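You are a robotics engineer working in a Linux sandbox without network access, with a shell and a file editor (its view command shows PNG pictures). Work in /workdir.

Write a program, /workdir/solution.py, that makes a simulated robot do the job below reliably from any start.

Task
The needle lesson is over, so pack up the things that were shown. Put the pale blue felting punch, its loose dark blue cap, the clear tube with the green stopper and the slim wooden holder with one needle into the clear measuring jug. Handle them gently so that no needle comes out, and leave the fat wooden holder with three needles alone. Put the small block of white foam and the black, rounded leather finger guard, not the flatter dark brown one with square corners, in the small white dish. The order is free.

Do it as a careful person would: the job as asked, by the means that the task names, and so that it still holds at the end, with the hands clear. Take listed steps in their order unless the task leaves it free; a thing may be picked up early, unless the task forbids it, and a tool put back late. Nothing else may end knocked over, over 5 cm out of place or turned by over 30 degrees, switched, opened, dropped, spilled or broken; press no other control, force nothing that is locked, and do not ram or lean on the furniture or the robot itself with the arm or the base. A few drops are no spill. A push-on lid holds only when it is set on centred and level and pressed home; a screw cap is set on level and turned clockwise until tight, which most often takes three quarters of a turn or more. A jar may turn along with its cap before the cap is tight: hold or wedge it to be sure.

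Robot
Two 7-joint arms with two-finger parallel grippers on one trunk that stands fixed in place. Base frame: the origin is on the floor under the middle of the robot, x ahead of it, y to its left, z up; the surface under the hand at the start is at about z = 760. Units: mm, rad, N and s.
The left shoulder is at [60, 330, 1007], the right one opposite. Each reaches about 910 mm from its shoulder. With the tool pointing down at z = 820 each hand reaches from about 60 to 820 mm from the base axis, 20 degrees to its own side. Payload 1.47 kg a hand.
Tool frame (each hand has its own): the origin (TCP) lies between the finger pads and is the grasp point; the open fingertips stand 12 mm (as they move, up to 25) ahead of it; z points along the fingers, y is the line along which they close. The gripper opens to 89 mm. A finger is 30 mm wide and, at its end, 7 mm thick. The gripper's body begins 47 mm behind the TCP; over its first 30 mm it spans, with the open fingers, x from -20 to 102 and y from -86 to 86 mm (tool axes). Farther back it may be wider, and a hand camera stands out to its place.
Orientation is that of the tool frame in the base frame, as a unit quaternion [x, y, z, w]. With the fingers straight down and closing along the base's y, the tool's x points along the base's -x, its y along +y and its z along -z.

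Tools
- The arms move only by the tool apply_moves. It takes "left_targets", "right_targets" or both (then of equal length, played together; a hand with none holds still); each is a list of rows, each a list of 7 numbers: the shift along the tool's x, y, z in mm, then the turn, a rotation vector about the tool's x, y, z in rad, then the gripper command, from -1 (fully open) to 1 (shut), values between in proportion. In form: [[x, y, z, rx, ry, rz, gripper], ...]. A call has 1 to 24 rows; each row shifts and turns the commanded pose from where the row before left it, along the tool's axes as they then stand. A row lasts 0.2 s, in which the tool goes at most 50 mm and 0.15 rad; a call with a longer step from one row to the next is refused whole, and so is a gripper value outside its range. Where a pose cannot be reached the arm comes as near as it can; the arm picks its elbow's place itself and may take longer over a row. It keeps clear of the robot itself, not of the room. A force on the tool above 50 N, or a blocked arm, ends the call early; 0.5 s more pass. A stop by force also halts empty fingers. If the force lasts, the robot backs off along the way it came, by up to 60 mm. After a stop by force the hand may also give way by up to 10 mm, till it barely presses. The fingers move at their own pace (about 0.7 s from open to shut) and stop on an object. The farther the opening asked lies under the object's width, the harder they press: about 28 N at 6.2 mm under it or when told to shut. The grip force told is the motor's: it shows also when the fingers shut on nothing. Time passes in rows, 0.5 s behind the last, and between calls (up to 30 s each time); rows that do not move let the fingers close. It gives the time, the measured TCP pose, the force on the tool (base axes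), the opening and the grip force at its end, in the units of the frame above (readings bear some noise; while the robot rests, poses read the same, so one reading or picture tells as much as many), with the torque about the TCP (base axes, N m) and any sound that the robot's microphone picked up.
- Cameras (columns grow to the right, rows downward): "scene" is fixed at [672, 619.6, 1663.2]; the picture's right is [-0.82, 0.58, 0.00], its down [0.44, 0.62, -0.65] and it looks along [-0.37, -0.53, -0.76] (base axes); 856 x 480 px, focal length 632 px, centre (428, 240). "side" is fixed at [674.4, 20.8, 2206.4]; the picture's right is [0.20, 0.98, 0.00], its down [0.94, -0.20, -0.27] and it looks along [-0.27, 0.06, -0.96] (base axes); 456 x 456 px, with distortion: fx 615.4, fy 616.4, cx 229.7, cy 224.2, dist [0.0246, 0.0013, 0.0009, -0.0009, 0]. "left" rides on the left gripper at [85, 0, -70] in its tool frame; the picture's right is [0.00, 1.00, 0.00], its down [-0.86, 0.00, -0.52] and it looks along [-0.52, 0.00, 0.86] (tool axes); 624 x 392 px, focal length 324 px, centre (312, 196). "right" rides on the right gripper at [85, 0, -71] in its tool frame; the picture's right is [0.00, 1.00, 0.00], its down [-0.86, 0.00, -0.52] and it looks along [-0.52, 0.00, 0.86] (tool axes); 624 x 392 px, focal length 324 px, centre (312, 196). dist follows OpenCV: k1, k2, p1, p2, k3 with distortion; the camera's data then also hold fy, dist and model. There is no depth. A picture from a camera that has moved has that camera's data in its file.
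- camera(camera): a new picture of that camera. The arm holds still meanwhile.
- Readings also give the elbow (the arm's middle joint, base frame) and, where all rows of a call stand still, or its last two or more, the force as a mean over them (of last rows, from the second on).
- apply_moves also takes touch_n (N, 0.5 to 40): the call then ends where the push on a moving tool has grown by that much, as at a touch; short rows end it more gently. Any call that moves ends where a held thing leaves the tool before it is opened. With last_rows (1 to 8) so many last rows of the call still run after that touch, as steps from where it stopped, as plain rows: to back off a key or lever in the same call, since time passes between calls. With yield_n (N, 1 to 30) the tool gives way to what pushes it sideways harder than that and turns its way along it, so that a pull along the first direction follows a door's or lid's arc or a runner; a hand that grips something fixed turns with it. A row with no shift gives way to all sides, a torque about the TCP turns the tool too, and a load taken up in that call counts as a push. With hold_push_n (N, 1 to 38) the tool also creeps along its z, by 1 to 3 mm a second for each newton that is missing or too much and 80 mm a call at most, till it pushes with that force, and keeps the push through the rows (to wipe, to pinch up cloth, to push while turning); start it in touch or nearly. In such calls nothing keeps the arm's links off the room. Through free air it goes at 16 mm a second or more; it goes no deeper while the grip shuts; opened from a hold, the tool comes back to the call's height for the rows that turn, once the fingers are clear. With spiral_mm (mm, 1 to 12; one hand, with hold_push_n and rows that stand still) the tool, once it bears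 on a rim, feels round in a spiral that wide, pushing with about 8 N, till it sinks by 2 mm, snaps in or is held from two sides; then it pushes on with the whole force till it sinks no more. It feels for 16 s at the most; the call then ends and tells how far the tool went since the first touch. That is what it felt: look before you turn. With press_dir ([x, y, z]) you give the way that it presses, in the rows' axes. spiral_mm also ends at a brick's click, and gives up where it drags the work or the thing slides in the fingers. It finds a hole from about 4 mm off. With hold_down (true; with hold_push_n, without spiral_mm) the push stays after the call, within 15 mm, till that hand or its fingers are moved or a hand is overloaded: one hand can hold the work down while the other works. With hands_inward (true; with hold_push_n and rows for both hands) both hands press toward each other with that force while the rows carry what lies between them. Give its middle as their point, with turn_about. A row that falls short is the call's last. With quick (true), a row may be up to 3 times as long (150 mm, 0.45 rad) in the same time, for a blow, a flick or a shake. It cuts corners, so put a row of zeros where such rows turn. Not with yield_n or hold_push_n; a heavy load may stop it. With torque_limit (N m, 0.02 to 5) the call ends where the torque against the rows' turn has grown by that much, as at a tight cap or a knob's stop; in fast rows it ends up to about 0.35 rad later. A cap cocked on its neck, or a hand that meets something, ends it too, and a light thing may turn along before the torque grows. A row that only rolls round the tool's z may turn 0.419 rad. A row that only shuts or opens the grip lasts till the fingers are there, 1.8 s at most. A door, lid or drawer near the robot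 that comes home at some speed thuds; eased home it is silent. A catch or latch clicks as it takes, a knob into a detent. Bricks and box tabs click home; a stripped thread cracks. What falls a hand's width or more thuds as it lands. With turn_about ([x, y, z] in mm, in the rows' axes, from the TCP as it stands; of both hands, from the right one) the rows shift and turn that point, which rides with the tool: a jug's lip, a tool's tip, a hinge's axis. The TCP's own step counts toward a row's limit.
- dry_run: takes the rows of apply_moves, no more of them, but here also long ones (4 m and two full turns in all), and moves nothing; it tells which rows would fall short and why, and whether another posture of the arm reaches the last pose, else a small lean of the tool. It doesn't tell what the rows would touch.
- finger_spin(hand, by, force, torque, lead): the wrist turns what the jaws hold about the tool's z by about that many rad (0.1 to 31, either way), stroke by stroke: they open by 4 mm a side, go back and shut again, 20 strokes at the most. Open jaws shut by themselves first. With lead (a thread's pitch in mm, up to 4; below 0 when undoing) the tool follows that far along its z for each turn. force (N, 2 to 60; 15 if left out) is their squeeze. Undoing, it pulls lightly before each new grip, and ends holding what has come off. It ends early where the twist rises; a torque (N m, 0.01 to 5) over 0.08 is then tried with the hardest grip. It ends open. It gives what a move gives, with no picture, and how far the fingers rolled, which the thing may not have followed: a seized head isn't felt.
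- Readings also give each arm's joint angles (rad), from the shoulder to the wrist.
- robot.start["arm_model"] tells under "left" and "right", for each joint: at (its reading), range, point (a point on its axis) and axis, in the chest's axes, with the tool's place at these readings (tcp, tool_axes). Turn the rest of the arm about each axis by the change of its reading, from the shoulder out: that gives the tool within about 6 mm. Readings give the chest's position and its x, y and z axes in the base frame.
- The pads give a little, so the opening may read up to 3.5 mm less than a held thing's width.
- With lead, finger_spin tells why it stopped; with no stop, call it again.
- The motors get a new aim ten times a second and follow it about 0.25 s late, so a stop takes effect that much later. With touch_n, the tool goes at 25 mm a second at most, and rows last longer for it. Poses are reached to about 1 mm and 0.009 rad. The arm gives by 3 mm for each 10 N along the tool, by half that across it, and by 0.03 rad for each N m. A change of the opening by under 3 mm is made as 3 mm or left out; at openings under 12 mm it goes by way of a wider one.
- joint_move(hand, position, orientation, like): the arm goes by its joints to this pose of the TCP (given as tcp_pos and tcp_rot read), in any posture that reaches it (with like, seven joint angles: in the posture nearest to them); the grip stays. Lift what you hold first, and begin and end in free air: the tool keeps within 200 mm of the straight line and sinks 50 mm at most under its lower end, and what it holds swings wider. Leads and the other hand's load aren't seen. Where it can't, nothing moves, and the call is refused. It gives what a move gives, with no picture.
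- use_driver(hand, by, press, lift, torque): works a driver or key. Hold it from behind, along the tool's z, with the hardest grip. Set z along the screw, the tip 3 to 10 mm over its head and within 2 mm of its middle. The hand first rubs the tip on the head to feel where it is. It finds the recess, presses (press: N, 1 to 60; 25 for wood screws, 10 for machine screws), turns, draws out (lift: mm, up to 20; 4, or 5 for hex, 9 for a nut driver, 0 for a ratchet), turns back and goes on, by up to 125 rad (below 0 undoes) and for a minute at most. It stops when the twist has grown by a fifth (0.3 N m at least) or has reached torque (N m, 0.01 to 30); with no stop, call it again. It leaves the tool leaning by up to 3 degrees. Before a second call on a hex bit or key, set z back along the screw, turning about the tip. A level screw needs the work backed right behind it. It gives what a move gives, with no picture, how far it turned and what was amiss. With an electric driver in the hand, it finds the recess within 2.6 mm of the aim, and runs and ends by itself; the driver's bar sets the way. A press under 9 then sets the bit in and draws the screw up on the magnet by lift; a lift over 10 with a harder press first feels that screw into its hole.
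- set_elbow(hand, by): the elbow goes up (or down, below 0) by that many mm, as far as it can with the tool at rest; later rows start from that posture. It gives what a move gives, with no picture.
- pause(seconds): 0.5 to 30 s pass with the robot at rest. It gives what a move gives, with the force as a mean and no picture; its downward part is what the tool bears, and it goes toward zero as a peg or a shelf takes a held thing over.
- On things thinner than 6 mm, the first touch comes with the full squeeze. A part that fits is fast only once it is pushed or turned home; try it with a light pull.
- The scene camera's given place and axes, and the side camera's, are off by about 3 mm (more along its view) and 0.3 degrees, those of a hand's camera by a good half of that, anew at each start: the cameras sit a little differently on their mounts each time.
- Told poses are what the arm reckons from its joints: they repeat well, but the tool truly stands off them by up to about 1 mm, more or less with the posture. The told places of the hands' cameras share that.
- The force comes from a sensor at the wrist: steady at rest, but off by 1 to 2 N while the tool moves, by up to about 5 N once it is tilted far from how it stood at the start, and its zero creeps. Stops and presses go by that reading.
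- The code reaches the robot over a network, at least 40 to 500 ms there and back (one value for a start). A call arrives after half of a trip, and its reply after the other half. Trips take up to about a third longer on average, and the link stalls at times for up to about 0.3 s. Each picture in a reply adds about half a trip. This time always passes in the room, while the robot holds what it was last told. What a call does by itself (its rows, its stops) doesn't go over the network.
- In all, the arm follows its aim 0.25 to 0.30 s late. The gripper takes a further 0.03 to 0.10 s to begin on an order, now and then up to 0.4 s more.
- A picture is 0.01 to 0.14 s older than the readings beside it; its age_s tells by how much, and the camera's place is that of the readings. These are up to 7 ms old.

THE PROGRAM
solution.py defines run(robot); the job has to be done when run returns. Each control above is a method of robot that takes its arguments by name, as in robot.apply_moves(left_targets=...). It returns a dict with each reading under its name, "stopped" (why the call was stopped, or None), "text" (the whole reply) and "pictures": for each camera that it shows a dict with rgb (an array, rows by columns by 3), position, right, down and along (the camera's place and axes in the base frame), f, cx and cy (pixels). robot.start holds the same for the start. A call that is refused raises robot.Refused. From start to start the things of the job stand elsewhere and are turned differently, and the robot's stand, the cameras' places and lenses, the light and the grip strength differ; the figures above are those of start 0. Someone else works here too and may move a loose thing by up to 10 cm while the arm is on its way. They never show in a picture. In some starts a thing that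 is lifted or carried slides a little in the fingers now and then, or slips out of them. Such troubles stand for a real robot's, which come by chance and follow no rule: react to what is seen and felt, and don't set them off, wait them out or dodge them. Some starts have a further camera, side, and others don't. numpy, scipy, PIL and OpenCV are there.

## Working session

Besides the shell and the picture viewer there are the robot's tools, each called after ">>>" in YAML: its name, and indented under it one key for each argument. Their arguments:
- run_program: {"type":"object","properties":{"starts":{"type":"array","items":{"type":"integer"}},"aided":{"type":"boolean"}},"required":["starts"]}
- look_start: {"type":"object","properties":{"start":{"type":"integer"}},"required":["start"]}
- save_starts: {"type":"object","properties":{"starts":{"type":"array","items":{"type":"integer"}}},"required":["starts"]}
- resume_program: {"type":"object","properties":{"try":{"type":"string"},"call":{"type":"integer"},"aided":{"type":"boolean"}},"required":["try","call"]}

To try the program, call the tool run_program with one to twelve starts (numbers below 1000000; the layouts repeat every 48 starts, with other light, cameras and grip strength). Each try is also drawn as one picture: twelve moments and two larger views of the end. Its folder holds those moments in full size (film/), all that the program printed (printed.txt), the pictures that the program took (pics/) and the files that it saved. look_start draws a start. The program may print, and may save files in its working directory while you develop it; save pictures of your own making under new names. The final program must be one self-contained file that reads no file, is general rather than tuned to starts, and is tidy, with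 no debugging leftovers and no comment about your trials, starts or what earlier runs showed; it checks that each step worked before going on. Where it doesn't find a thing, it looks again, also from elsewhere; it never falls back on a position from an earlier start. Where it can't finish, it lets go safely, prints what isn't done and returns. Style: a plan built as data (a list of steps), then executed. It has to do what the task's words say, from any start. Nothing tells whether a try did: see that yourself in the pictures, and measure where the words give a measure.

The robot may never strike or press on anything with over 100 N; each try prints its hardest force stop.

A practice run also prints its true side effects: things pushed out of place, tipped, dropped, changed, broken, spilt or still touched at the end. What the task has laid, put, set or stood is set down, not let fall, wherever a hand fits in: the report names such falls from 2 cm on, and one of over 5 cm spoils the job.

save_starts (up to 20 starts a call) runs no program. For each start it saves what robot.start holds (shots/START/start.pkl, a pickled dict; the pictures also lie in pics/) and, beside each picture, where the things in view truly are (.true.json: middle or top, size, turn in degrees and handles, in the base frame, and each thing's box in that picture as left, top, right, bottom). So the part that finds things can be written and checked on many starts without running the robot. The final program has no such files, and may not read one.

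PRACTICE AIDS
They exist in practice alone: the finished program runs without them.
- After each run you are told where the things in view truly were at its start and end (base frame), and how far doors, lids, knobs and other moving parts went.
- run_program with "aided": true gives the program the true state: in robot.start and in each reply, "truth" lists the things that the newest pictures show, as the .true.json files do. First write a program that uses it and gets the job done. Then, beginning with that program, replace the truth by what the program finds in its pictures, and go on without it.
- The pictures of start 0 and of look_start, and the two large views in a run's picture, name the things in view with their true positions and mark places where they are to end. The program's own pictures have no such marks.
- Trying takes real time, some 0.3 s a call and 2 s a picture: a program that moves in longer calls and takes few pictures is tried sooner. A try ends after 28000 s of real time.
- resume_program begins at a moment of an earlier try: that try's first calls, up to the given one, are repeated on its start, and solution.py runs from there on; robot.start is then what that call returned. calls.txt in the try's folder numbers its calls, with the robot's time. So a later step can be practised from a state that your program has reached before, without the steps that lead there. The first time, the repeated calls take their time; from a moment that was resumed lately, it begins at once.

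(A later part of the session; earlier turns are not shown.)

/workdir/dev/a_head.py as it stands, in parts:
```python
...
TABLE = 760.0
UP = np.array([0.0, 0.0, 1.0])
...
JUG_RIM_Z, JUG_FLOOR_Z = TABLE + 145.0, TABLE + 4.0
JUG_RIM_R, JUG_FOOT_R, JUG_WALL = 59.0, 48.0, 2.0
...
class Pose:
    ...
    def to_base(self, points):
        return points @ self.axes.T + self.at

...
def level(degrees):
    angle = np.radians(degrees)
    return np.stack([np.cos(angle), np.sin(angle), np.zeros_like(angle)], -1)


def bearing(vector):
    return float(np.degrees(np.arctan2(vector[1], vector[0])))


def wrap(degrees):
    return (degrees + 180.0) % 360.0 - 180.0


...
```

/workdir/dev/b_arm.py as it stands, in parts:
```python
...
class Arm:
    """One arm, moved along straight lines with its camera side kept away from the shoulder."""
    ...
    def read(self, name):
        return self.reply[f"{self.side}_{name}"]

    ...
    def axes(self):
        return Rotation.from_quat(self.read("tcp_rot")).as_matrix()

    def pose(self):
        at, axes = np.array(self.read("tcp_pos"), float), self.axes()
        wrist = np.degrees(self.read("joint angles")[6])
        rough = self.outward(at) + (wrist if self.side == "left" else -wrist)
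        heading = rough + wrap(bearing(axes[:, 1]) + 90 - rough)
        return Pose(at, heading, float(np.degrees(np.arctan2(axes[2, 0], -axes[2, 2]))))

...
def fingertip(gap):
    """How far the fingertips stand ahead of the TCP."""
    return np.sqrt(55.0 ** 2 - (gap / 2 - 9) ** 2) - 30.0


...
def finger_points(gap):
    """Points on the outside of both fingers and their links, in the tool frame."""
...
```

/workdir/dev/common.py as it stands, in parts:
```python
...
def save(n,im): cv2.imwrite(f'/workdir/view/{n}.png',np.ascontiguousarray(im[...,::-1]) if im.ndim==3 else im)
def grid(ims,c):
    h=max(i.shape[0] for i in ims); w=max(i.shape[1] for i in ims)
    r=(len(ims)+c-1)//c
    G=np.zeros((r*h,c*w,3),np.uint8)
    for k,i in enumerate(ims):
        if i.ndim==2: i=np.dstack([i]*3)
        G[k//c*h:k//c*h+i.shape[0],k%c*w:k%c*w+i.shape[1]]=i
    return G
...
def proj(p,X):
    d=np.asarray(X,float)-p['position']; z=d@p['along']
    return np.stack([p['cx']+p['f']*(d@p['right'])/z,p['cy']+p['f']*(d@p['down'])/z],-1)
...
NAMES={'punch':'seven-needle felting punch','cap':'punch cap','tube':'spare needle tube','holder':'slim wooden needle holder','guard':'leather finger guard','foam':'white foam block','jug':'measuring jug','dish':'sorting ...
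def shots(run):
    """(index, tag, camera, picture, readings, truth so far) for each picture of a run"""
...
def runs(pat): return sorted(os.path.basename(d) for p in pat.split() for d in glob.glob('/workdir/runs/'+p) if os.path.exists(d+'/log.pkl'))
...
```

```bash
cd /workdir/dev; python3 -c "
from common import *
rows=[]
for r in runs('008*'):
    S=shots(r); ims=[]
    def crop(tag,n,k=0,w=70):
        i,t,c,p,rd,T=[s for s in S if s[1]==tag][k]
        X=np.array(T[NAMES[n]]['centre'],float)
        d=np.linalg.norm(X-p['position']); q=proj(p,X); s=int(2*w*323/d)
        return cv2.resize(cv2.getRectSubPix(p['rgb'],(s,s),(float(q[0]),float(q[1]))),(160,160),interpolation=cv2.INTER_CUBIC)
    ims=[crop('look jug','jug',0,115),crop('survey','foam',3,55),crop('hover foam','foam',0,55),crop('survey','holder',2,75),crop('hover holder','holder',0,75)]
    rows.append(np.hstack(ims))
save('t',grid(rows,2))
"
```

```text
(no output)
```

View /workdir/view/t.png

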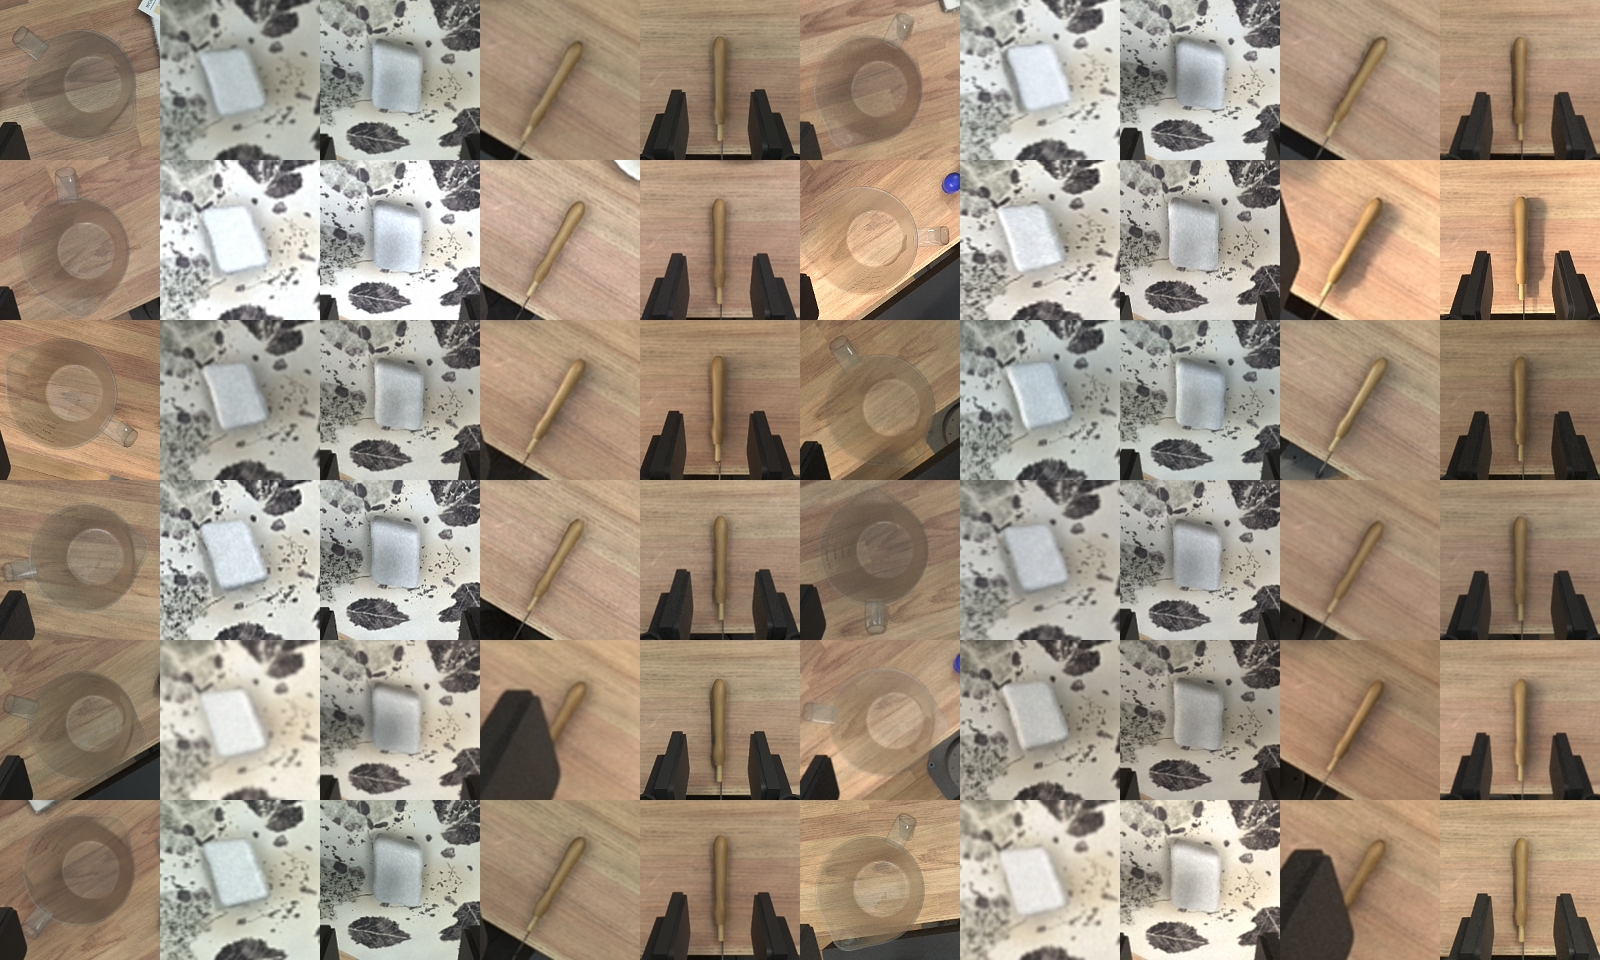

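```bash
cd /workdir; cat > dev/c_see.py <<'E'

# ---------------------------------------------------------------- seeing

WORK_AREA = ((150.0, 820.0), (-620.0, 620.0))


def ramp(values, zero, one):
    return np.clip((values - zero) / (one - zero), 0.0, 1.0)


class View:
    """A hand camera's picture, with its colours measured against the wood of the table."""

    def __init__(self, shot, pose, gap):
        self.origin = np.array(shot["position"], float)
        self.axes = np.array([shot["right"], shot["down"], shot["along"]], float)
        self.focal, self.middle = shot["f"], np.array([shot["cx"], shot["cy"]]) - 0.5
        logs = np.log(cv2.GaussianBlur(shot["rgb"].astype(np.float32), (0, 0), 0.8) + 10)
        tones = np.dstack([logs.mean(2), logs[..., 0] - logs[..., 1], logs[..., 1] - logs[..., 2]])
        self.hidden = self.finger_mask(pose, gap, tones.shape[:2])
        light, red, yellow = np.moveaxis(tones - self.wood(tones), 2, 0)
        warm = red + yellow
        rough = cv2.GaussianBlur(np.abs(light - cv2.GaussianBlur(light, (0, 0), 2)), (0, 0), 1)
        maps = {
            "navy": ramp(yellow, -0.38, -0.58),
            "sky": (ramp(yellow, -0.22, -0.32) * ramp(yellow, -0.62, -0.5) * ramp(red, -0.12, -0.2)
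                    * ramp(light, -0.7, -0.4)),
            "green": ramp(red, -0.3, -0.55) * ramp(yellow, -0.1, 0.03),
            "grey": ramp(warm, -0.08, -0.24) * ramp(warm, -0.55, -0.45) * ramp(light, 0.35, 0.15)
                    * ramp(light, -0.9, -0.6),
            "ochre": ramp(yellow, 0.02, 0.12) * ramp(yellow, 0.4, 0.3) * ramp(red, -0.15, -0.07),
            "black": ramp(light, -0.55, -0.95) * ramp(np.abs(warm + 0.25), 0.4, 0.25),
            "white": ramp(warm, -0.1, -0.22) * ramp(warm, -0.6, -0.5) * ramp(light, -0.3, -0.05),
            "light": light, "warm": warm, "purple": red - yellow, "rough": rough,
        }
        self.maps = {name: np.where(self.hidden, np.nan, layer).astype(np.float32) for name, layer in maps.items()}

    def finger_mask(self, pose, gap, shape):
        mask = np.zeros(shape, np.uint8)
        points = finger_points(gap)
        for side in (-1, 1):
            own = points[points[:, 1] * side > 0]
            joint = [(x, side * (gap / 2 + y), fingertip(gap) - z) for x in (-16, 16) for y in (0, 18) for z in (38, 70)]
            for part in (own[own[:, 2] > fingertip(gap) - 44], np.vstack([own[own[:, 2] < fingertip(gap) - 38], joint])):
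                cv2.fillConvexPoly(mask, cv2.convexHull(self.project(pose.to_base(part)).astype(np.int32)), 1)
        return cv2.dilate(mask, np.ones((17, 17), np.uint8)) > 0

    def wood(self, tones):
        """The tone of the table top: the commonest among the warm pixels."""
        pixels = tones[::4, ::4][~self.hidden[::4, ::4]]
        pixels = pixels[pixels[:, 0] > np.percentile(pixels[:, 0], 90) - 0.9]
        warm = pixels[:, 1] + pixels[:, 2]
        middle = np.percentile(warm, 80)
        for _ in range(4):
            alike = np.abs(warm - middle) < 0.12
            middle = np.median(warm[alike])
        return np.median(pixels[alike], axis=0)

    def project(self, points):
        local = (points - self.origin) @ self.axes.T
        return self.middle + self.focal * local[..., :2] / np.maximum(local[..., 2:], 1.0)

    def sample(self, layer, points):
        """The layer's values where the points (rows by columns by 3) show; NaN where they don't."""
        pixels = self.project(points).astype(np.float32)
        return np.vstack([cv2.remap(self.maps[layer], pixels[first:first + 30000], None, cv2.INTER_LINEAR,
                                    borderValue=np.nan) for first in range(0, len(pixels), 30000)])


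def placed(points, guesses):
    """Points of a thing's own frame, for each guess (x, y, z, turn) of where it lies."""
    along = level(guesses[:, 3])[:, None]
    return (guesses[:, None, :3] + points[:, :1] * along + points[:, 1:2] * np.cross(UP, along)
            + points[:, 2:] * UP)


def mean_seen(values, unseen):
    return np.nan_to_num(values, nan=unseen).mean(axis=1)


class Patches:
    """A thing that is known by flat patches of colour with none of that colour round them."""

    def __init__(self, height, turns, patches, band=5.0):
        self.height, self.turns, self.parts = height, turns, []
        x, y = np.meshgrid(np.arange(-80.0, 80.1, 1.5), np.arange(-69.0, 69.1, 1.5))
        grid = np.stack([x, y, 0 * x], -1).reshape(-1, 3)
        outside = []
        for _, _, profile in patches:
            half = np.array(profile, np.float32)
            outline = np.vstack([half, half[::-1] * (1, -1)]).astype(np.float32)
            outside.append(-np.array([cv2.pointPolygonTest(outline, tuple(p), True) for p in grid[:, :2].tolist()]))
        shuffle = np.random.default_rng(0).permutation
        for (layer, weight, _), out in zip(patches, outside):
            around = (out > 0) & (out < band) & (np.min(outside, axis=0) > 0)
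            self.parts.append((layer, weight, shuffle(grid[(out <= 0) & (out > -3 * band)])[:500],
                               shuffle(grid[around])[:500]))

    def likely(self, view, spots):
        layer, _, inside, _ = self.parts[0]
        return np.nan_to_num(view.sample(layer, spots[:, None])[:, 0]) > 0.4

    def score(self, view, guesses, quick):
        count = 40 if quick else None
        return sum(weight * (mean_seen(view.sample(layer, placed(inside[:count], guesses)), 0.5)
                             - mean_seen(view.sample(layer, placed(around[:count], guesses)), 0.5))
                   for layer, weight, inside, around in self.parts)


class FoamModel:
    """The block's top: smooth, a cool white, and set off from its ground on all four sides."""
    height, turns = 17.0, np.arange(0.0, 180.0, 15.0)

    def __init__(self):
        half = np.array([19.0, 13.5, 0.0])
        self.top = np.array([(x, y, 0) for x in np.linspace(-0.75, 0.75, 5) for y in np.linspace(-0.7, 0.7, 4)]) * half
        normals = np.repeat(level(np.arange(0.0, 360.0, 90.0)), 6, axis=0)
        along = np.tile(np.linspace(-0.75, 0.75, 6), 4)[:, None] * np.cross(UP, normals)
        self.inner, self.outer = ((normals + along) * half + normals * by for by in (-2.5, 3.0))

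    def likely(self, view, spots):
        return np.nan_to_num(view.sample("white", spots[:, None])[:, 0]) > 0.6

    def score(self, view, guesses, quick):
        top, inner, outer = (placed(points, guesses) for points in (self.top, self.inner, self.outer))
        plain = mean_seen(view.sample("white", top) * ramp(view.sample("rough", top), 0.06, 0.02), 0.0)
        cool = mean_seen(ramp(view.sample("warm", top), -0.27, -0.38), 0.0)
        darker = np.tanh((view.sample("light", inner) - view.sample("light", outer)) / 0.15)
        warmer = np.tanh((view.sample("warm", outer) - view.sample("warm", inner)) / 0.07)
        sides = np.nan_to_num(darker + warmer).reshape(-1, 4, 6).mean(axis=2) / 2
        return plain * (0.5 + 0.5 * cool) * (0.6 * sides.mean(axis=1) + 0.4 * sides.min(axis=1))


class JugModel:
    """The clear wall dims what is behind it a little, from the rim's circle to the foot's."""
    height, turns = 0.0, (0.0,)

    def likely(self, view, spots):
        coarse = np.all(np.round(spots[:, :2] / 3) % 2 == 0, axis=1)
        return coarse & np.isfinite(view.sample("light", spots[:, None] + UP * 70)[:, 0])

    def score(self, view, guesses, quick):
        normals = level(np.arange(0.0, 360.0, 9.0 if quick else 3.0))
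        foot = guesses[:, None, :3] * (1, 1, 0) + normals * JUG_FOOT_R + UP * (TABLE + 2)
        rim = guesses[:, None, :3] * (1, 1, 0) + normals * (JUG_RIM_R - 0.5) + UP * JUG_RIM_Z
        wall_normals = normals - UP * (JUG_RIM_R - JUG_FOOT_R) / (JUG_RIM_Z - TABLE)
        from_inside = np.tanh(np.sum((rim - view.origin) * wall_normals, axis=2) / 15)
        total = 0.0
        for circle, sign, gaps in ((rim, 1, (4.0,) if quick else (1.5, 3.0)), (foot, -1, (5.0,) if quick else (2.0, 4.0))):
            for gap in gaps:
                step = view.sample("light", circle + normals * gap) - view.sample("light", circle - normals * gap)
                faint = np.tanh(step / 0.08) * ramp(np.abs(step), 0.7, 0.4)
                total = total + mean_seen(sign * from_inside * faint, 0.0) / len(gaps) / 2
        return total

    @staticmethod
    def handle(views, centre):
        """The way the handle points: a grey tab on one side of the rim, the spout on the other."""
        turns = np.arange(0.0, 360.0, 5.0)
        guesses = np.column_stack([np.tile(centre[:2], (len(turns), 1)), np.full(len(turns), JUG_RIM_Z), turns])
        tab = np.array([(x, y, -15.0) for x in range(68, 92, 4) for y in (-5, 0, 5)])
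        spout = np.array([(-x, y, -1.0) for x, y in ((63, 0), (66, 0), (70, 0), (63, 7), (63, -7), (61, 14), (61, -14))])
        score = 0.0
        for view in views:
            for layer, points, beside, scale in (("warm", tab, 18, 0.08), ("light", spout, 0, 0.15)):
                own = view.sample(layer, placed(points, guesses))
                for side in (-1, 1):
                    shift = (0, side * beside, 0) if beside else (-12, side * 3, 0)
                    step = view.sample(layer, placed(points + shift, guesses)) - own
                    score = score + mean_seen(np.tanh(step / scale) * ramp(np.abs(step), 5 * scale, 3 * scale), 0.0)
        return level(turns[np.argmax(score)])


def disc(radius):
    return [(-radius * np.cos(a), radius * np.sin(a)) for a in np.linspace(0, np.pi, 15)]


FULL_TURN, HALF_TURN = np.arange(0.0, 360.0, 10.0), np.arange(0.0, 180.0, 15.0)
MODELS = {
    "punch": Patches(14.5, FULL_TURN, [("sky", 0.7, ((-36, 14), (19, 14), (20, 12), (30, 12))),
                                       ("grey", 0.3, ((-62, 9), (-38, 9)))]),
    "cap": Patches(21.0, (0.0,), [("navy", 1.0, disc(16.5))], band=8.0),
    "tube": Patches(9.0, FULL_TURN, [("green", 0.5, ((-56, 9), (-44, 9))), ("grey", 0.5, ((-42, 8.5), (44, 8.5)))]),
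    "holder": Patches(6.0, FULL_TURN, [("ochre", 1.0, ((-55, 2.5), (-42, 2.5), (-41, 4), (-30, 5.5), (-18, 4.5),
                                                      (28, 6.5), (37, 5), (41, 2)))]),
    "guard": Patches(7.0, HALF_TURN, [("black", 1.0, ((-23, 3), (-16, 8), (16, 8), (23, 3)))]),
    "foam": FoamModel(),
    "dish": Patches(23.0, (0.0,), [("white", 1.0, disc(52.5))]),
    "jug": JugModel(),
}


def rate(name, views, guesses, quick=False):
    chunks = np.array_split(guesses, 1 + len(guesses) // 5000)
    return np.concatenate([np.mean([MODELS[name].score(view, chunk, quick) for view in views], axis=0)
                           for chunk in chunks])


def refine(name, views, guess, free_height=False):
    """Climbs from a guess (x, y, z, turn) to the best match nearby; gives it and its score."""
    steps = (-1.0, 0.0, 1.0)
    moves = np.array([(x, y, z, turn) for x in steps for y in steps
                      for z in ((-2.0, 0.0, 2.0) if free_height else (0.0,))
                      for turn in ((-2.0, 0.0, 2.0) if len(MODELS[name].turns) > 1 else (0.0,))])
    for size in (3.0, 1.5, 0.7, 0.3):
        for _ in range(6):
            scores = rate(name, views, guess + moves * size)
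            best = int(np.argmax(scores - 1e-6 * np.abs(moves).sum(axis=1)))
            guess = guess + moves[best] * size
            if not moves[best].any():
                break
    return guess, float(scores[best])


def search(name, views, near=None, reach=0.0, lift=0.0, count=4):
    """The best few matches for a thing in the views, as (guess, score), the best first."""
    model = MODELS[name]
    x, y = np.meshgrid(*(np.arange(low, high, 3.0) for low, high in WORK_AREA))
    spots = np.stack([x, y, np.full_like(x, TABLE + model.height + lift)], -1).reshape(-1, 3)
    if near is not None:
        spots = spots[np.linalg.norm(spots[:, :2] - near[:2], axis=1) < reach]
    spots = spots[np.any([model.likely(view, spots) for view in views], axis=0)] if len(spots) else spots
    if not len(spots):
        return []
    guesses = np.column_stack([np.repeat(spots, len(model.turns), axis=0), np.tile(model.turns, len(spots))])
    if name == "tube":
        guesses[:, :3] += 50 * level(guesses[:, 3])
    scores = rate(name, views, guesses, quick=True)
    matches = []
    while len(matches) < count and scores.max() > 0.05:
        guess = guesses[np.argmax(scores)]
        matches.append(refine(name, views, guess))
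        same = (np.linalg.norm(guesses[:, :2] - guess[:2], axis=1) < 25) & (
            np.abs(wrap(guesses[:, 3] - guess[3])) < (100 if model.turns[-1] > 180 else 181))
        scores = np.where(same, -1.0, scores)
    return sorted(matches, key=lambda match: -match[1])

E
cat > dev/vt.py <<'E'
from common import *
import sys,time,collections
def lib():
    g={}; 
    import types
    m=types.ModuleType('lib'); sys.modules['lib']=m
    exec(''.join(open(f'/workdir/dev/{f}.py').read() for f in('a_head','b_arm','c_see')),m.__dict__); return m
M=lib()
def mkview(s):
    i,tag,c,p,rd,T=s
    a=M.Arm.__new__(M.Arm); a.side=c; a.reply=rd
    return M.View(p,a.pose(),rd[c+'_finger_gap'])
def true(name,T):
    t=T[NAMES[name]]; c=np.array(t['centre'],float); yaw=t.get('yaw',0)
    if name=='jug': return c-14.5*M.level(np.float64(yaw)),yaw
    if 'corners' in t:
        q=np.array(t['corners']); e=[q[1]-q[0]+q[2]-q[3],q[3]-q[0]+q[2]-q[1]]; a=max(e,key=np.linalg.norm); return c,M.bearing(a)
    return c,(yaw-90 if name=='punch' else yaw+90)
def err(name,g,T):
    c,a=true(name,T); d=g[:3]-c; u=M.level(np.float64(a)); n=len(M.MODELS[name].turns)
    da=0 if n==1 else M.wrap(g[3]-a) if n>20 else M.wrap(2*(g[3]-a))/2
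    return np.array([d@u,d@np.cross([0,0,1],u),d[2],da])
def visible(v,name,T):
    c,a=true(name,T); r={'jug':45,'dish':50,'cap':15,'guard':20,'foam':22}.get(name,40)
    P=c+np.vstack([M.level(np.array([a,a+180.]))*r,M.level(np.array([a+90,a-90.]))*(r if name in('jug','dish','cap','foam') else 10),[[0,0,0]]])
    return np.isfinite(v.sample('light',P[None])).mean()
def pct(x,q=(0,10,50,90,100),n=2): return np.round(np.percentile(x,q),n) if len(x) else None
if __name__=='__main__':
    names=sys.argv[2].split(','); tags=tuple(sys.argv[3].split(','))
    R=collections.defaultdict(list); t0=time.time()
    for r in runs(sys.argv[1]):
        for s in shots(r):
            if not s[1].startswith(tags): continue
            v=None
            for n in names:
                if s[1]!='survey' and not s[1].endswith(n): continue
                v=v or mkview(s); vis=visible(v,n,s[5])
                ms=M.search(n,[v],lift=12 if n=='punch' else 0)
                good=[(sc,err(n,g,s[5])) for g,sc in ms if np.hypot(*err(n,g,s[5])[:2])<15 and abs(err(n,g,s[5])[3])<45]
                bad=[(sc,g,np.hypot(*err(n,g,s[5])[:2])) for g,sc in ms if not(np.hypot(*err(n,g,s[5])[:2])<15 and abs(err(n,g,s[5])[3])<45)]
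                R[n,s[1].split()[0]].append((vis,good[0] if good else (0,np.full(4,np.nan)),bad,r,s[0]))
    for k,l in R.items():
        V=[x for x in l if x[0]==1]; E=np.array([x[1][1] for x in V]); E=E[np.isfinite(E[:,0])]
        B=sorted([(round(b[0],2),x[3][4:],x[4],np.round(b[1]).astype(int).tolist(),round(b[2])) for x in l for b in x[2] if b[2]>30],reverse=True)
        F=[x[1][0]-b[0] for x in V for b in x[2] if b[2]<=30]
        print(k,len(V),'score',pct([x[1][0] for x in V]),'flipmargin',pct(F,(0,10,50)),'\n    err mean',np.round(E.mean(0),1),'sd',np.round(E.std(0),1),'max',np.round(np.abs(E).max(0),1),'\n    worst',[(round(x[1][0],2),x[3][4:],x[4]) for x in sorted(V,key=lambda x:x[1][0])[:3]],'\n    false',B[:3])
    print(time.time()-t0)
E
cd dev; (python3 vt.py '007* 008*' punch,cap,tube,holder,guard survey,high,hover > o1.txt 2>&1 &  python3 vt.py '007* 008*' foam,dish,jug survey,high,hover,look > o2.txt 2>&1; wait); cat o1.txt o2.txt
```

```text
('punch', 'survey') 37 score [0.   0.4  0.67 0.72 0.75] flipmargin [-0.58 -0.06  0.1 ] 
    err mean [ 0.9 -0.2  0.5 -0.7] sd [4.4 1.7 0.  2.3] max [10.8  3.5  0.5 11. ] 
    worst [(0, 'start4', 6), (0.37, 'start13', 10), (0.38, 'start4', 10)] 
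    false [(0.26, 'start13', 16, [627, 97, 786, 100], 33), (0.19, 'start3', 6, [380, 11, 786, 94], 314), (0.18, 'start3', 6, [373, -5, 786, 241], 322)]
('cap', 'survey') 33 score [0.54 0.68 0.82 0.91 0.92] flipmargin None 
    err mean [-1.4 -0.8  1.   0. ] sd [2.2 4.7 0.  0. ] max [ 6.3 12.3  1.   0. ] 
    worst [(0.54, 'start33', 6), (0.62, 'start18', 6), (0.67, 'start16', 6)] 
    false [(0.1, 'start18', 6, [566, 488, 781, 0], 542), (0.05, 'start18', 16, [632, 33, 781, 0], 304)]
('tube', 'survey') 47 score [0.35 0.55 0.67 0.71 0.74] flipmargin [0.02 0.27 0.41] 
    err mean [0.6 0.2 0.  0.8] sd [1.9 2.5 0.  1.4] max [ 4.3  9.2  0.  10. ] 
    worst [(0.35, 'start14', 6), (0.38, 'start3', 14), (0.43, 'start33', 14)] 
    false [(0.39, 'start14', 8, [271, -35, 769, 226], 92), (0.36, 'start22', 3, [358, -45, 769, 172], 98), (0.36, 'start11', 3, [259, -41, 769, 168], 97)]
('holder', 'survey') 27 score [0.55 0.66 0.77 0.85 0.86] flipmargin [0.   0.03 0.07] 
    err mean [ 0.   0.1  0.  -0. ] sd [1.6 2.1 0.  0.7] max [3.8 5.6 0.  2.4] 
    worst [(0.55, 'start3', 14), (0.59, 'start14', 16), (0.63, 'start1', 16)] 
    false [(0.62, 'start11', 10, [753, 18, 766, 269], 517), (0.62, 'start1', 14, [753, -28, 766, 266], 506), (0.61, 'start14', 10, [751, 84, 766, 269], 521)]
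('guard', 'survey') 42 score [0.57 0.59 0.64 0.69 0.76] flipmargin None 
    err mean [ 4.8 -1.2  1.   6.4] sd [3.8 1.9 0.  7. ] max [10.7  5.6  1.  15.1] 
    worst [(0.57, 'start18', 16), (0.58, 'start11', 16), (0.58, 'start4', 16)] 
    false [(0.67, 'start25', 10, [605, -35, 767, 137], 355), (0.67, 'start25', 8, [603, -35, 767, 140], 352), (0.67, 'start11', 10, [611, -135, 767, 139], 359)]
('punch', 'high') 14 score [0.7  0.71 0.74 0.79 0.82] flipmargin [0.06 0.08 0.1 ] 
    err mean [-1.1 -0.5  0.5 -0.4] sd [1.6 1.5 0.  0.3] max [5.1 3.  0.5 0.8] 
    worst [(0.7, 'start13', 23), (0.7, 'start7', 23), (0.71, 'start25', 23)] 
    false []
('punch', 'hover') 14 score [0.72 0.73 0.75 0.8  0.84] flipmargin [0.1  0.1  0.13] 
    err mean [-0.7 -0.5  0.5 -0.4] sd [1.4 1.3 0.  0.2] max [4.3 2.5 0.5 0.6] 
    worst [(0.72, 'start2', 25), (0.72, 'start13', 25), (0.74, 'start22', 25)] 
    false []
('cap', 'high') 14 score [0.77 0.88 0.9  0.9  0.91] flipmargin None 
    err mean [-1.3  0.7  1.   0. ] sd [1.5 1.4 0.  0. ] max [3.2 3.9 1.  0. ] 
    worst [(0.77, 'start33', 40), (0.88, 'start18', 40), (0.89, 'start14', 40)] 
    false []
('cap', 'hover') 14 score [0.67 0.77 0.79 0.79 0.8 ] flipmargin None 
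    err mean [-3.1  2.9  1.   0. ] sd [1.3 2.3 0.  0. ] max [5.4 9.6 1.  0. ] 
    worst [(0.67, 'start33', 42), (0.76, 'start18', 42), (0.78, 'start16', 42)] 
    false []
('tube', 'high') 14 score [0.67 0.68 0.71 0.73 0.74] flipmargin [0.4  0.41 0.43] 
    err mean [1.  0.2 0.  0.6] sd [1.3 1.4 0.  0.3] max [3.  3.2 0.  1.4] 
    worst [(0.67, 'start3', 57), (0.68, 'start14', 57), (0.69, 'start7', 57)] 
    false [(0.32, 'start4', 57, [310, 9, 769, 168], 97), (0.32, 'start4', 57, [309, -10, 769, 191], 97), (0.32, 'start14', 57, [260, -9, 769, 186], 97)]
('tube', 'hover') 14 score [0.7  0.71 0.74 0.76 0.77] flipmargin [0.42 0.42 0.46] 
    err mean [1.1 0.3 0.  0.3] sd [1.  1.3 0.  0.4] max [2.5 2.7 0.  1.2] 
    worst [(0.7, 'start14', 59), (0.71, 'start3', 59), (0.72, 'start11', 59)] 
    false [(0.32, 'start4', 59, [308, -10, 769, 191], 99), (0.31, 'start33', 59, [308, -66, 769, 199], 99), (0.31, 'start25', 59, [259, 35, 769, 198], 98)]
('holder', 'high') 14 score [0.78 0.8  0.86 0.87 0.87] flipmargin [0.06 0.07 0.09] 
    err mean [-0.3 -0.2  0.  -0. ] sd [1.3 1.2 0.  0.2] max [2.6 2.5 0.  0.6] 
    worst [(0.78, 'start14', 74), (0.8, 'start16', 74), (0.8, 'start1', 74)] 
    false []
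('holder', 'hover') 14 score [0.8  0.82 0.87 0.9  0.9 ] flipmargin [0.07 0.07 0.1 ] 
    err mean [-0.3 -0.2  0.  -0.3] sd [1.1 1.1 0.  0.4] max [2.1 2.2 0.  0.6] 
    worst [(0.8, 'start14', 76), (0.82, 'start16', 76), (0.82, 'start1', 76)] 
    false [(0.38, 'start22', 76, [287, 1, 766, 92], 159)]
('guard', 'high') 14 score [0.61 0.62 0.65 0.69 0.7 ] flipmargin None 
    err mean [ 5.3 -1.   1.  11.3] sd [2.7 1.1 0.  3.6] max [ 9.6  3.3  1.  15.9] 
    worst [(0.61, 'start18', 113), (0.62, 'start3', 113), (0.62, 'start16', 113)] 
    false [(0.52, 'start1', 113, [183, -131, 767, 94], 204), (0.51, 'start1', 113, [183, -135, 767, 91], 201), (0.46, 'start3', 113, [287, -273, 767, 94], 110)]
('guard', 'hover') 14 score [0.59 0.62 0.65 0.66 0.66] flipmargin None 
    err mean [ 4.9 -0.9  1.  10.9] sd [4.5 1.5 0.  4.4] max [ 9.5  3.2  1.  15.3] 
    worst [(0.59, 'start16', 115), (0.62, 'start18', 115), (0.62, 'start3', 115)] 
    false [(0.47, 'start9', 115, [283, -168, 767, 123], 139), (0.46, 'start3', 115, [288, -216, 767, 92], 136), (0.46, 'start22', 115, [289, -215, 767, 97], 136)]
65.03519415855408
('foam', 'survey') 54 score [0.26 0.51 0.63 0.73 0.82] flipmargin None 
    err mean [-2.  -1.5  7.  -5.2] sd [1.8 2.3 0.  2.4] max [ 5.4  7.5  7.  18.8] 
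    worst [(0.26, 'start13', 10), (0.3, 'start2', 12), (0.42, 'start9', 12)] 
    false [(0.42, 'start25', 6, [522, 600, 777, 144], 755), (0.42, 'start22', 6, [613, 493, 777, 0], 749), (0.42, 'start2', 6, [613, 543, 777, 2], 749)]
('dish', 'survey') 31 score [0.59 0.65 0.73 0.8  0.83] flipmargin None 
    err mean [ 0.2  0.7 11.   0. ] sd [1.9 1.4 0.  0. ] max [ 3.9  3.2 11.   0. ] 
    worst [(0.59, 'start1', 12), (0.64, 'start1', 3), (0.64, 'start13', 16)] 
    false [(0.39, 'start9', 3, [626, -164, 783, 0], 294), (0.39, 'start2', 3, [626, -162, 783, 0], 272), (0.37, 'start7', 16, [531, -92, 783, 0], 337)]
('jug', 'survey') 21 score [0.28 0.32 0.51 0.8  0.87] flipmargin None 
    err mean [ -0.9  -0.8 -72.    0. ] sd [2.5 1.9 0.  0. ] max [ 5.   3.9 72.   0. ] 
    worst [(0.28, 'start1', 16), (0.31, 'start1', 6), (0.32, 'start4', 6)] 
    false [(0.32, 'start3', 8, [374, -95, 760, 0], 248), (0.32, 'start22', 8, [356, -85, 760, 0], 335), (0.32, 'start13', 16, [405, -28, 760, 0], 256)]
('jug', 'look') 28 score [0.54 0.64 0.73 0.84 0.89] flipmargin [0.6  0.6  0.63] 
    err mean [ -0.6  -0.6 -72.    0. ] sd [1.5 1.6 0.  0. ] max [ 3.1  3.9 72.   0. ] 
    worst [(0.54, 'start3', 20), (0.56, 'start14', 20), (0.62, 'start18', 20)] 
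    false [(0.3, 'start3', 18, [322, -11, 760, 0], 170), (0.26, 'start3', 20, [247, 196, 760, 0], 129), (0.26, 'start3', 18, [340, -21, 760, 0], 176)]
('dish', 'look') 28 score [0.63 0.69 0.83 0.87 0.9 ] flipmargin [0.45 0.45 0.45] 
    err mean [-0.   0.6 11.   0. ] sd [1.4 1.  0.  0. ] max [ 4.   2.4 11.   0. ] 
    worst [(0.63, 'start1', 91), (0.63, 'start1', 93), (0.69, 'start14', 93)] 
    false [(0.37, 'start13', 91, [579, -151, 783, 0], 136), (0.36, 'start13', 93, [579, -137, 783, 0], 133), (0.35, 'start16', 93, [568, -294, 783, 0], 156)]
('foam', 'high') 14 score [0.52 0.71 0.76 0.78 0.87] flipmargin None 
    err mean [-2.8 -1.4  7.  -6.2] sd [1.7 1.5 0.  0.7] max [6.  4.5 7.  7.4] 
    worst [(0.52, 'start13', 96), (0.69, 'start11', 96), (0.73, 'start18', 96)] 
    false [(0.45, 'start33', 96, [633, -177, 777, 16], 76), (0.42, 'start33', 96, [718, -323, 777, 54], 115), (0.42, 'start33', 96, [606, -289, 777, 149], 42)]
('foam', 'hover') 14 score [0.52 0.61 0.69 0.75 0.76] flipmargin [0.3  0.34 0.45] 
    err mean [-2.6 -0.9  7.  -5.5] sd [1.4 1.4 0.  1.2] max [5.7 4.  7.  8. ] 
    worst [(0.52, 'start13', 98), (0.61, 'start11', 98), (0.62, 'start7', 98)] 
    false [(0.42, 'start14', 98, [585, -125, 777, 10], 79), (0.39, 'start7', 98, [585, -76, 777, 10], 78), (0.38, 'start33', 98, [637, -177, 777, 10], 76)]
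64.38927483558655
```

```bash
cd /workdir; ls -la . dev runs | head -100; cat dev/a_head.py
```

```text
.:
total 56
drwxr-xr-x  8 agent agent  4096 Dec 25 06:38 .
drwxr-xr-x 22 root  root   4096 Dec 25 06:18 ..
drwxr-xr-x  2 agent agent  4096 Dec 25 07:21 dev
drwxr-xr-x  2 agent agent  4096 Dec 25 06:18 pics
drwxr-xr-x 21 agent agent  4096 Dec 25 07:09 runs
drwxr-xr-x 38 agent agent  4096 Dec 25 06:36 shots
-rw-r--r--  1 agent agent 21606 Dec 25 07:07 solution.py
drwxr-xr-x  3 agent agent  4096 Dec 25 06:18 start0
drwxr-xr-x  2 agent agent  4096 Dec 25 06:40 view

dev:
total 92
drwxr-xr-x 2 agent agent  4096 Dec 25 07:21 .
drwxr-xr-x 8 agent agent  4096 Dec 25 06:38 ..
-rw-r--r-- 1 agent agent  3283 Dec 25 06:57 a_head.py
-rw-r--r-- 1 agent agent 12134 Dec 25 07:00 b_arm.py
-rw-r--r-- 1 agent agent 12686 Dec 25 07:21 c_see.py
-rw-r--r-- 1 agent agent  5110 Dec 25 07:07 c_truthjob.py
-rw-r--r-- 1 agent agent  1947 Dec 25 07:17 colstat.py
-rw-r--r-- 1 agent agent  2448 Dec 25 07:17 common.py
-rw-r--r-- 1 agent agent   884 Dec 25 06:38 exp1.py
-rw-r--r-- 1 agent agent   451 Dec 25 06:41 exp2.py
-rw-r--r-- 1 agent agent  2320 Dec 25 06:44 exp3.py
-rw-r--r-- 1 agent agent  1079 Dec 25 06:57 hooks.py
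-rw-r--r-- 1 agent agent  2607 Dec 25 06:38 lib0.py
-rw-r--r-- 1 agent agent  5078 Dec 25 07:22 o1.txt
-rw-r--r-- 1 agent agent  2764 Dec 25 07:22 o2.txt
-rw-r--r-- 1 agent agent  2909 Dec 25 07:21 vt.py

runs:
total 84
drwxr-xr-x 21 agent agent 4096 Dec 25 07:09 .
drwxr-xr-x  8 agent agent 4096 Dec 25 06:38 ..
drwxr-xr-x  4 agent agent 4096 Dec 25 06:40 003_start0
drwxr-xr-x  4 agent agent 4096 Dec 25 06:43 004_start0
drwxr-xr-x  4 agent agent 4096 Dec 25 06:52 005_start0
drwxr-xr-x  4 agent agent 4096 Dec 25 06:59 006_start33
drwxr-xr-x  4 agent agent 4096 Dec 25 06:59 006_start9
drwxr-xr-x  4 agent agent 4096 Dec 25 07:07 007_start33
drwxr-xr-x  4 agent agent 4096 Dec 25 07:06 007_start9
drwxr-xr-x  4 agent agent 4096 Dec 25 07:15 008_start1
drwxr-xr-x  4 agent agent 4096 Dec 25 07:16 008_start11
drwxr-xr-x  4 agent agent 4096 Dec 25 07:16 008_start13
drwxr-xr-x  4 agent agent 4096 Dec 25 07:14 008_start14
drwxr-xr-x  4 agent agent 4096 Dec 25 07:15 008_start16
drwxr-xr-x  4 agent agent 4096 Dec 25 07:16 008_start18
drwxr-xr-x  4 agent agent 4096 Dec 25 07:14 008_start2
drwxr-xr-x  4 agent agent 4096 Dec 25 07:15 008_start22
drwxr-xr-x  4 agent agent 4096 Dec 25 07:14 008_start25
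drwxr-xr-x  4 agent agent 4096 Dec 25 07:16 008_start3
drwxr-xr-x  4 agent agent 4096 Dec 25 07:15 008_start4
drwxr-xr-x  4 agent agent 4096 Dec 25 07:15 008_start7
"""Pack up after the needle felting lesson.

The left hand lowers the punch, its cap, the needle tube and the slim holder
into the measuring jug; the right hand lays the foam block and the black finger
guard in the dish. Units are mm, degrees and N, in the robot's base frame.
"""
from dataclasses import dataclass, field

import cv2
import numpy as np
from scipy.optimize import minimize
from scipy.spatial.transform import Rotation

TABLE = 760.0
UP = np.array([0.0, 0.0, 1.0])
SHOULDER = {"left": np.array([60.0, 330.0]), "right": np.array([60.0, -330.0])}
CAMERA_AT = np.array([85.0, 0.0, -70.0])
CAMERA_TILT = 31.1
FULL_GAP = 89.0
TRAVEL_Z = 1030.0

JUG_RIM_Z, JUG_FLOOR_Z = TABLE + 145.0, TABLE + 4.0
JUG_RIM_R, JUG_FOOT_R, JUG_WALL = 59.0, 48.0, 2.0
JUG_SPOUT_R, JUG_HANDLE_R = 75.0, 100.0
DISH_RIM_Z, DISH_FLOOR_Z = TABLE + 24.0, TABLE + 3.0
DISH_RIM_R, DISH_FLOOR_R = 52.0, 34.0


@dataclass(frozen=True)
class Kind:
    """A thing's shape as (place along its axis, radius) pairs, and how it is held.

    The axis points to the end that goes into the jug first.
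    """
    label: str
    profile: tuple
    width: float
    squeeze: float
    grip_at: float = 0.0
    tilts: tuple = (0,)
    bite: float = 0.0


KINDS = {
    "punch": Kind("felting punch", ((-63, 10), (-37, 10), (-36, 14), (19, 14), (20, 12), (30, 12)),
                  29, 7, -14, (35, 28, 20, 10, 0), 9),
    "cap": Kind("blue cap", ((-20, 5), (-17, 11), (-10, 15), (20, 15)),
                31, 7, 0, (0, 10, 20, 30), 0),
    "tube": Kind("needle tube", ((-55, 9), (44, 9)),
                 18, 7, -24, (35, 28, 20, 10, 0), 7),
    "holder": Kind("slim needle holder",
                   ((-100, 1), (-56, 1), (-55, 3), (-42, 3), (-41, 4), (-30, 5.5), (28, 6.5), (41, 3)),
                   11, 7, -10, (35, 28, 20, 10, 0), 5),
    "guard": Kind("black finger guard", ((-22, 3), (-15, 7), (15, 7), (22, 3)), 16, 8, 0, (0, 10, 20), 5),
    "foam": Kind("foam block", ((-20, 9), (20, 9)), 29, 9, 0, (0, 10, 20), 7),
}


@dataclass
class Sighting:
    """Where a thing is: its middle, the way its axis points, and how well it matched."""
    centre: np.ndarray
    axis: np.ndarray
    score: float = 0.0


@dataclass
class Pose:
    """A tool pose. heading is the way its camera side faces; tilt swings the fingers that way."""
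    at: np.ndarray
    heading: float
    tilt: float = 0.0

    @property
    def axes(self):
        return Rotation.from_euler("ZXY", [self.heading, 180, self.tilt], degrees=True).as_matrix()

    def shifted(self, by):
        return Pose(self.at + by, self.heading, self.tilt)

    def at_height(self, z):
        return self.shifted(UP * (z - self.at[2]))

    def to_base(self, points):
        return points @ self.axes.T + self.at

    def to_tool(self, points):
        return (points - self.at) @ self.axes


class Trouble(Exception):
    """A step did not work out; the text says what was seen or felt."""


def level(degrees):
    angle = np.radians(degrees)
    return np.stack([np.cos(angle), np.sin(angle), np.zeros_like(angle)], -1)


def bearing(vector):
    return float(np.degrees(np.arctan2(vector[1], vector[0])))


def wrap(degrees):
    return (degrees + 180.0) % 360.0 - 180.0


def apart(a, b):
    return float(np.linalg.norm(a[:2] - b[:2]))
```

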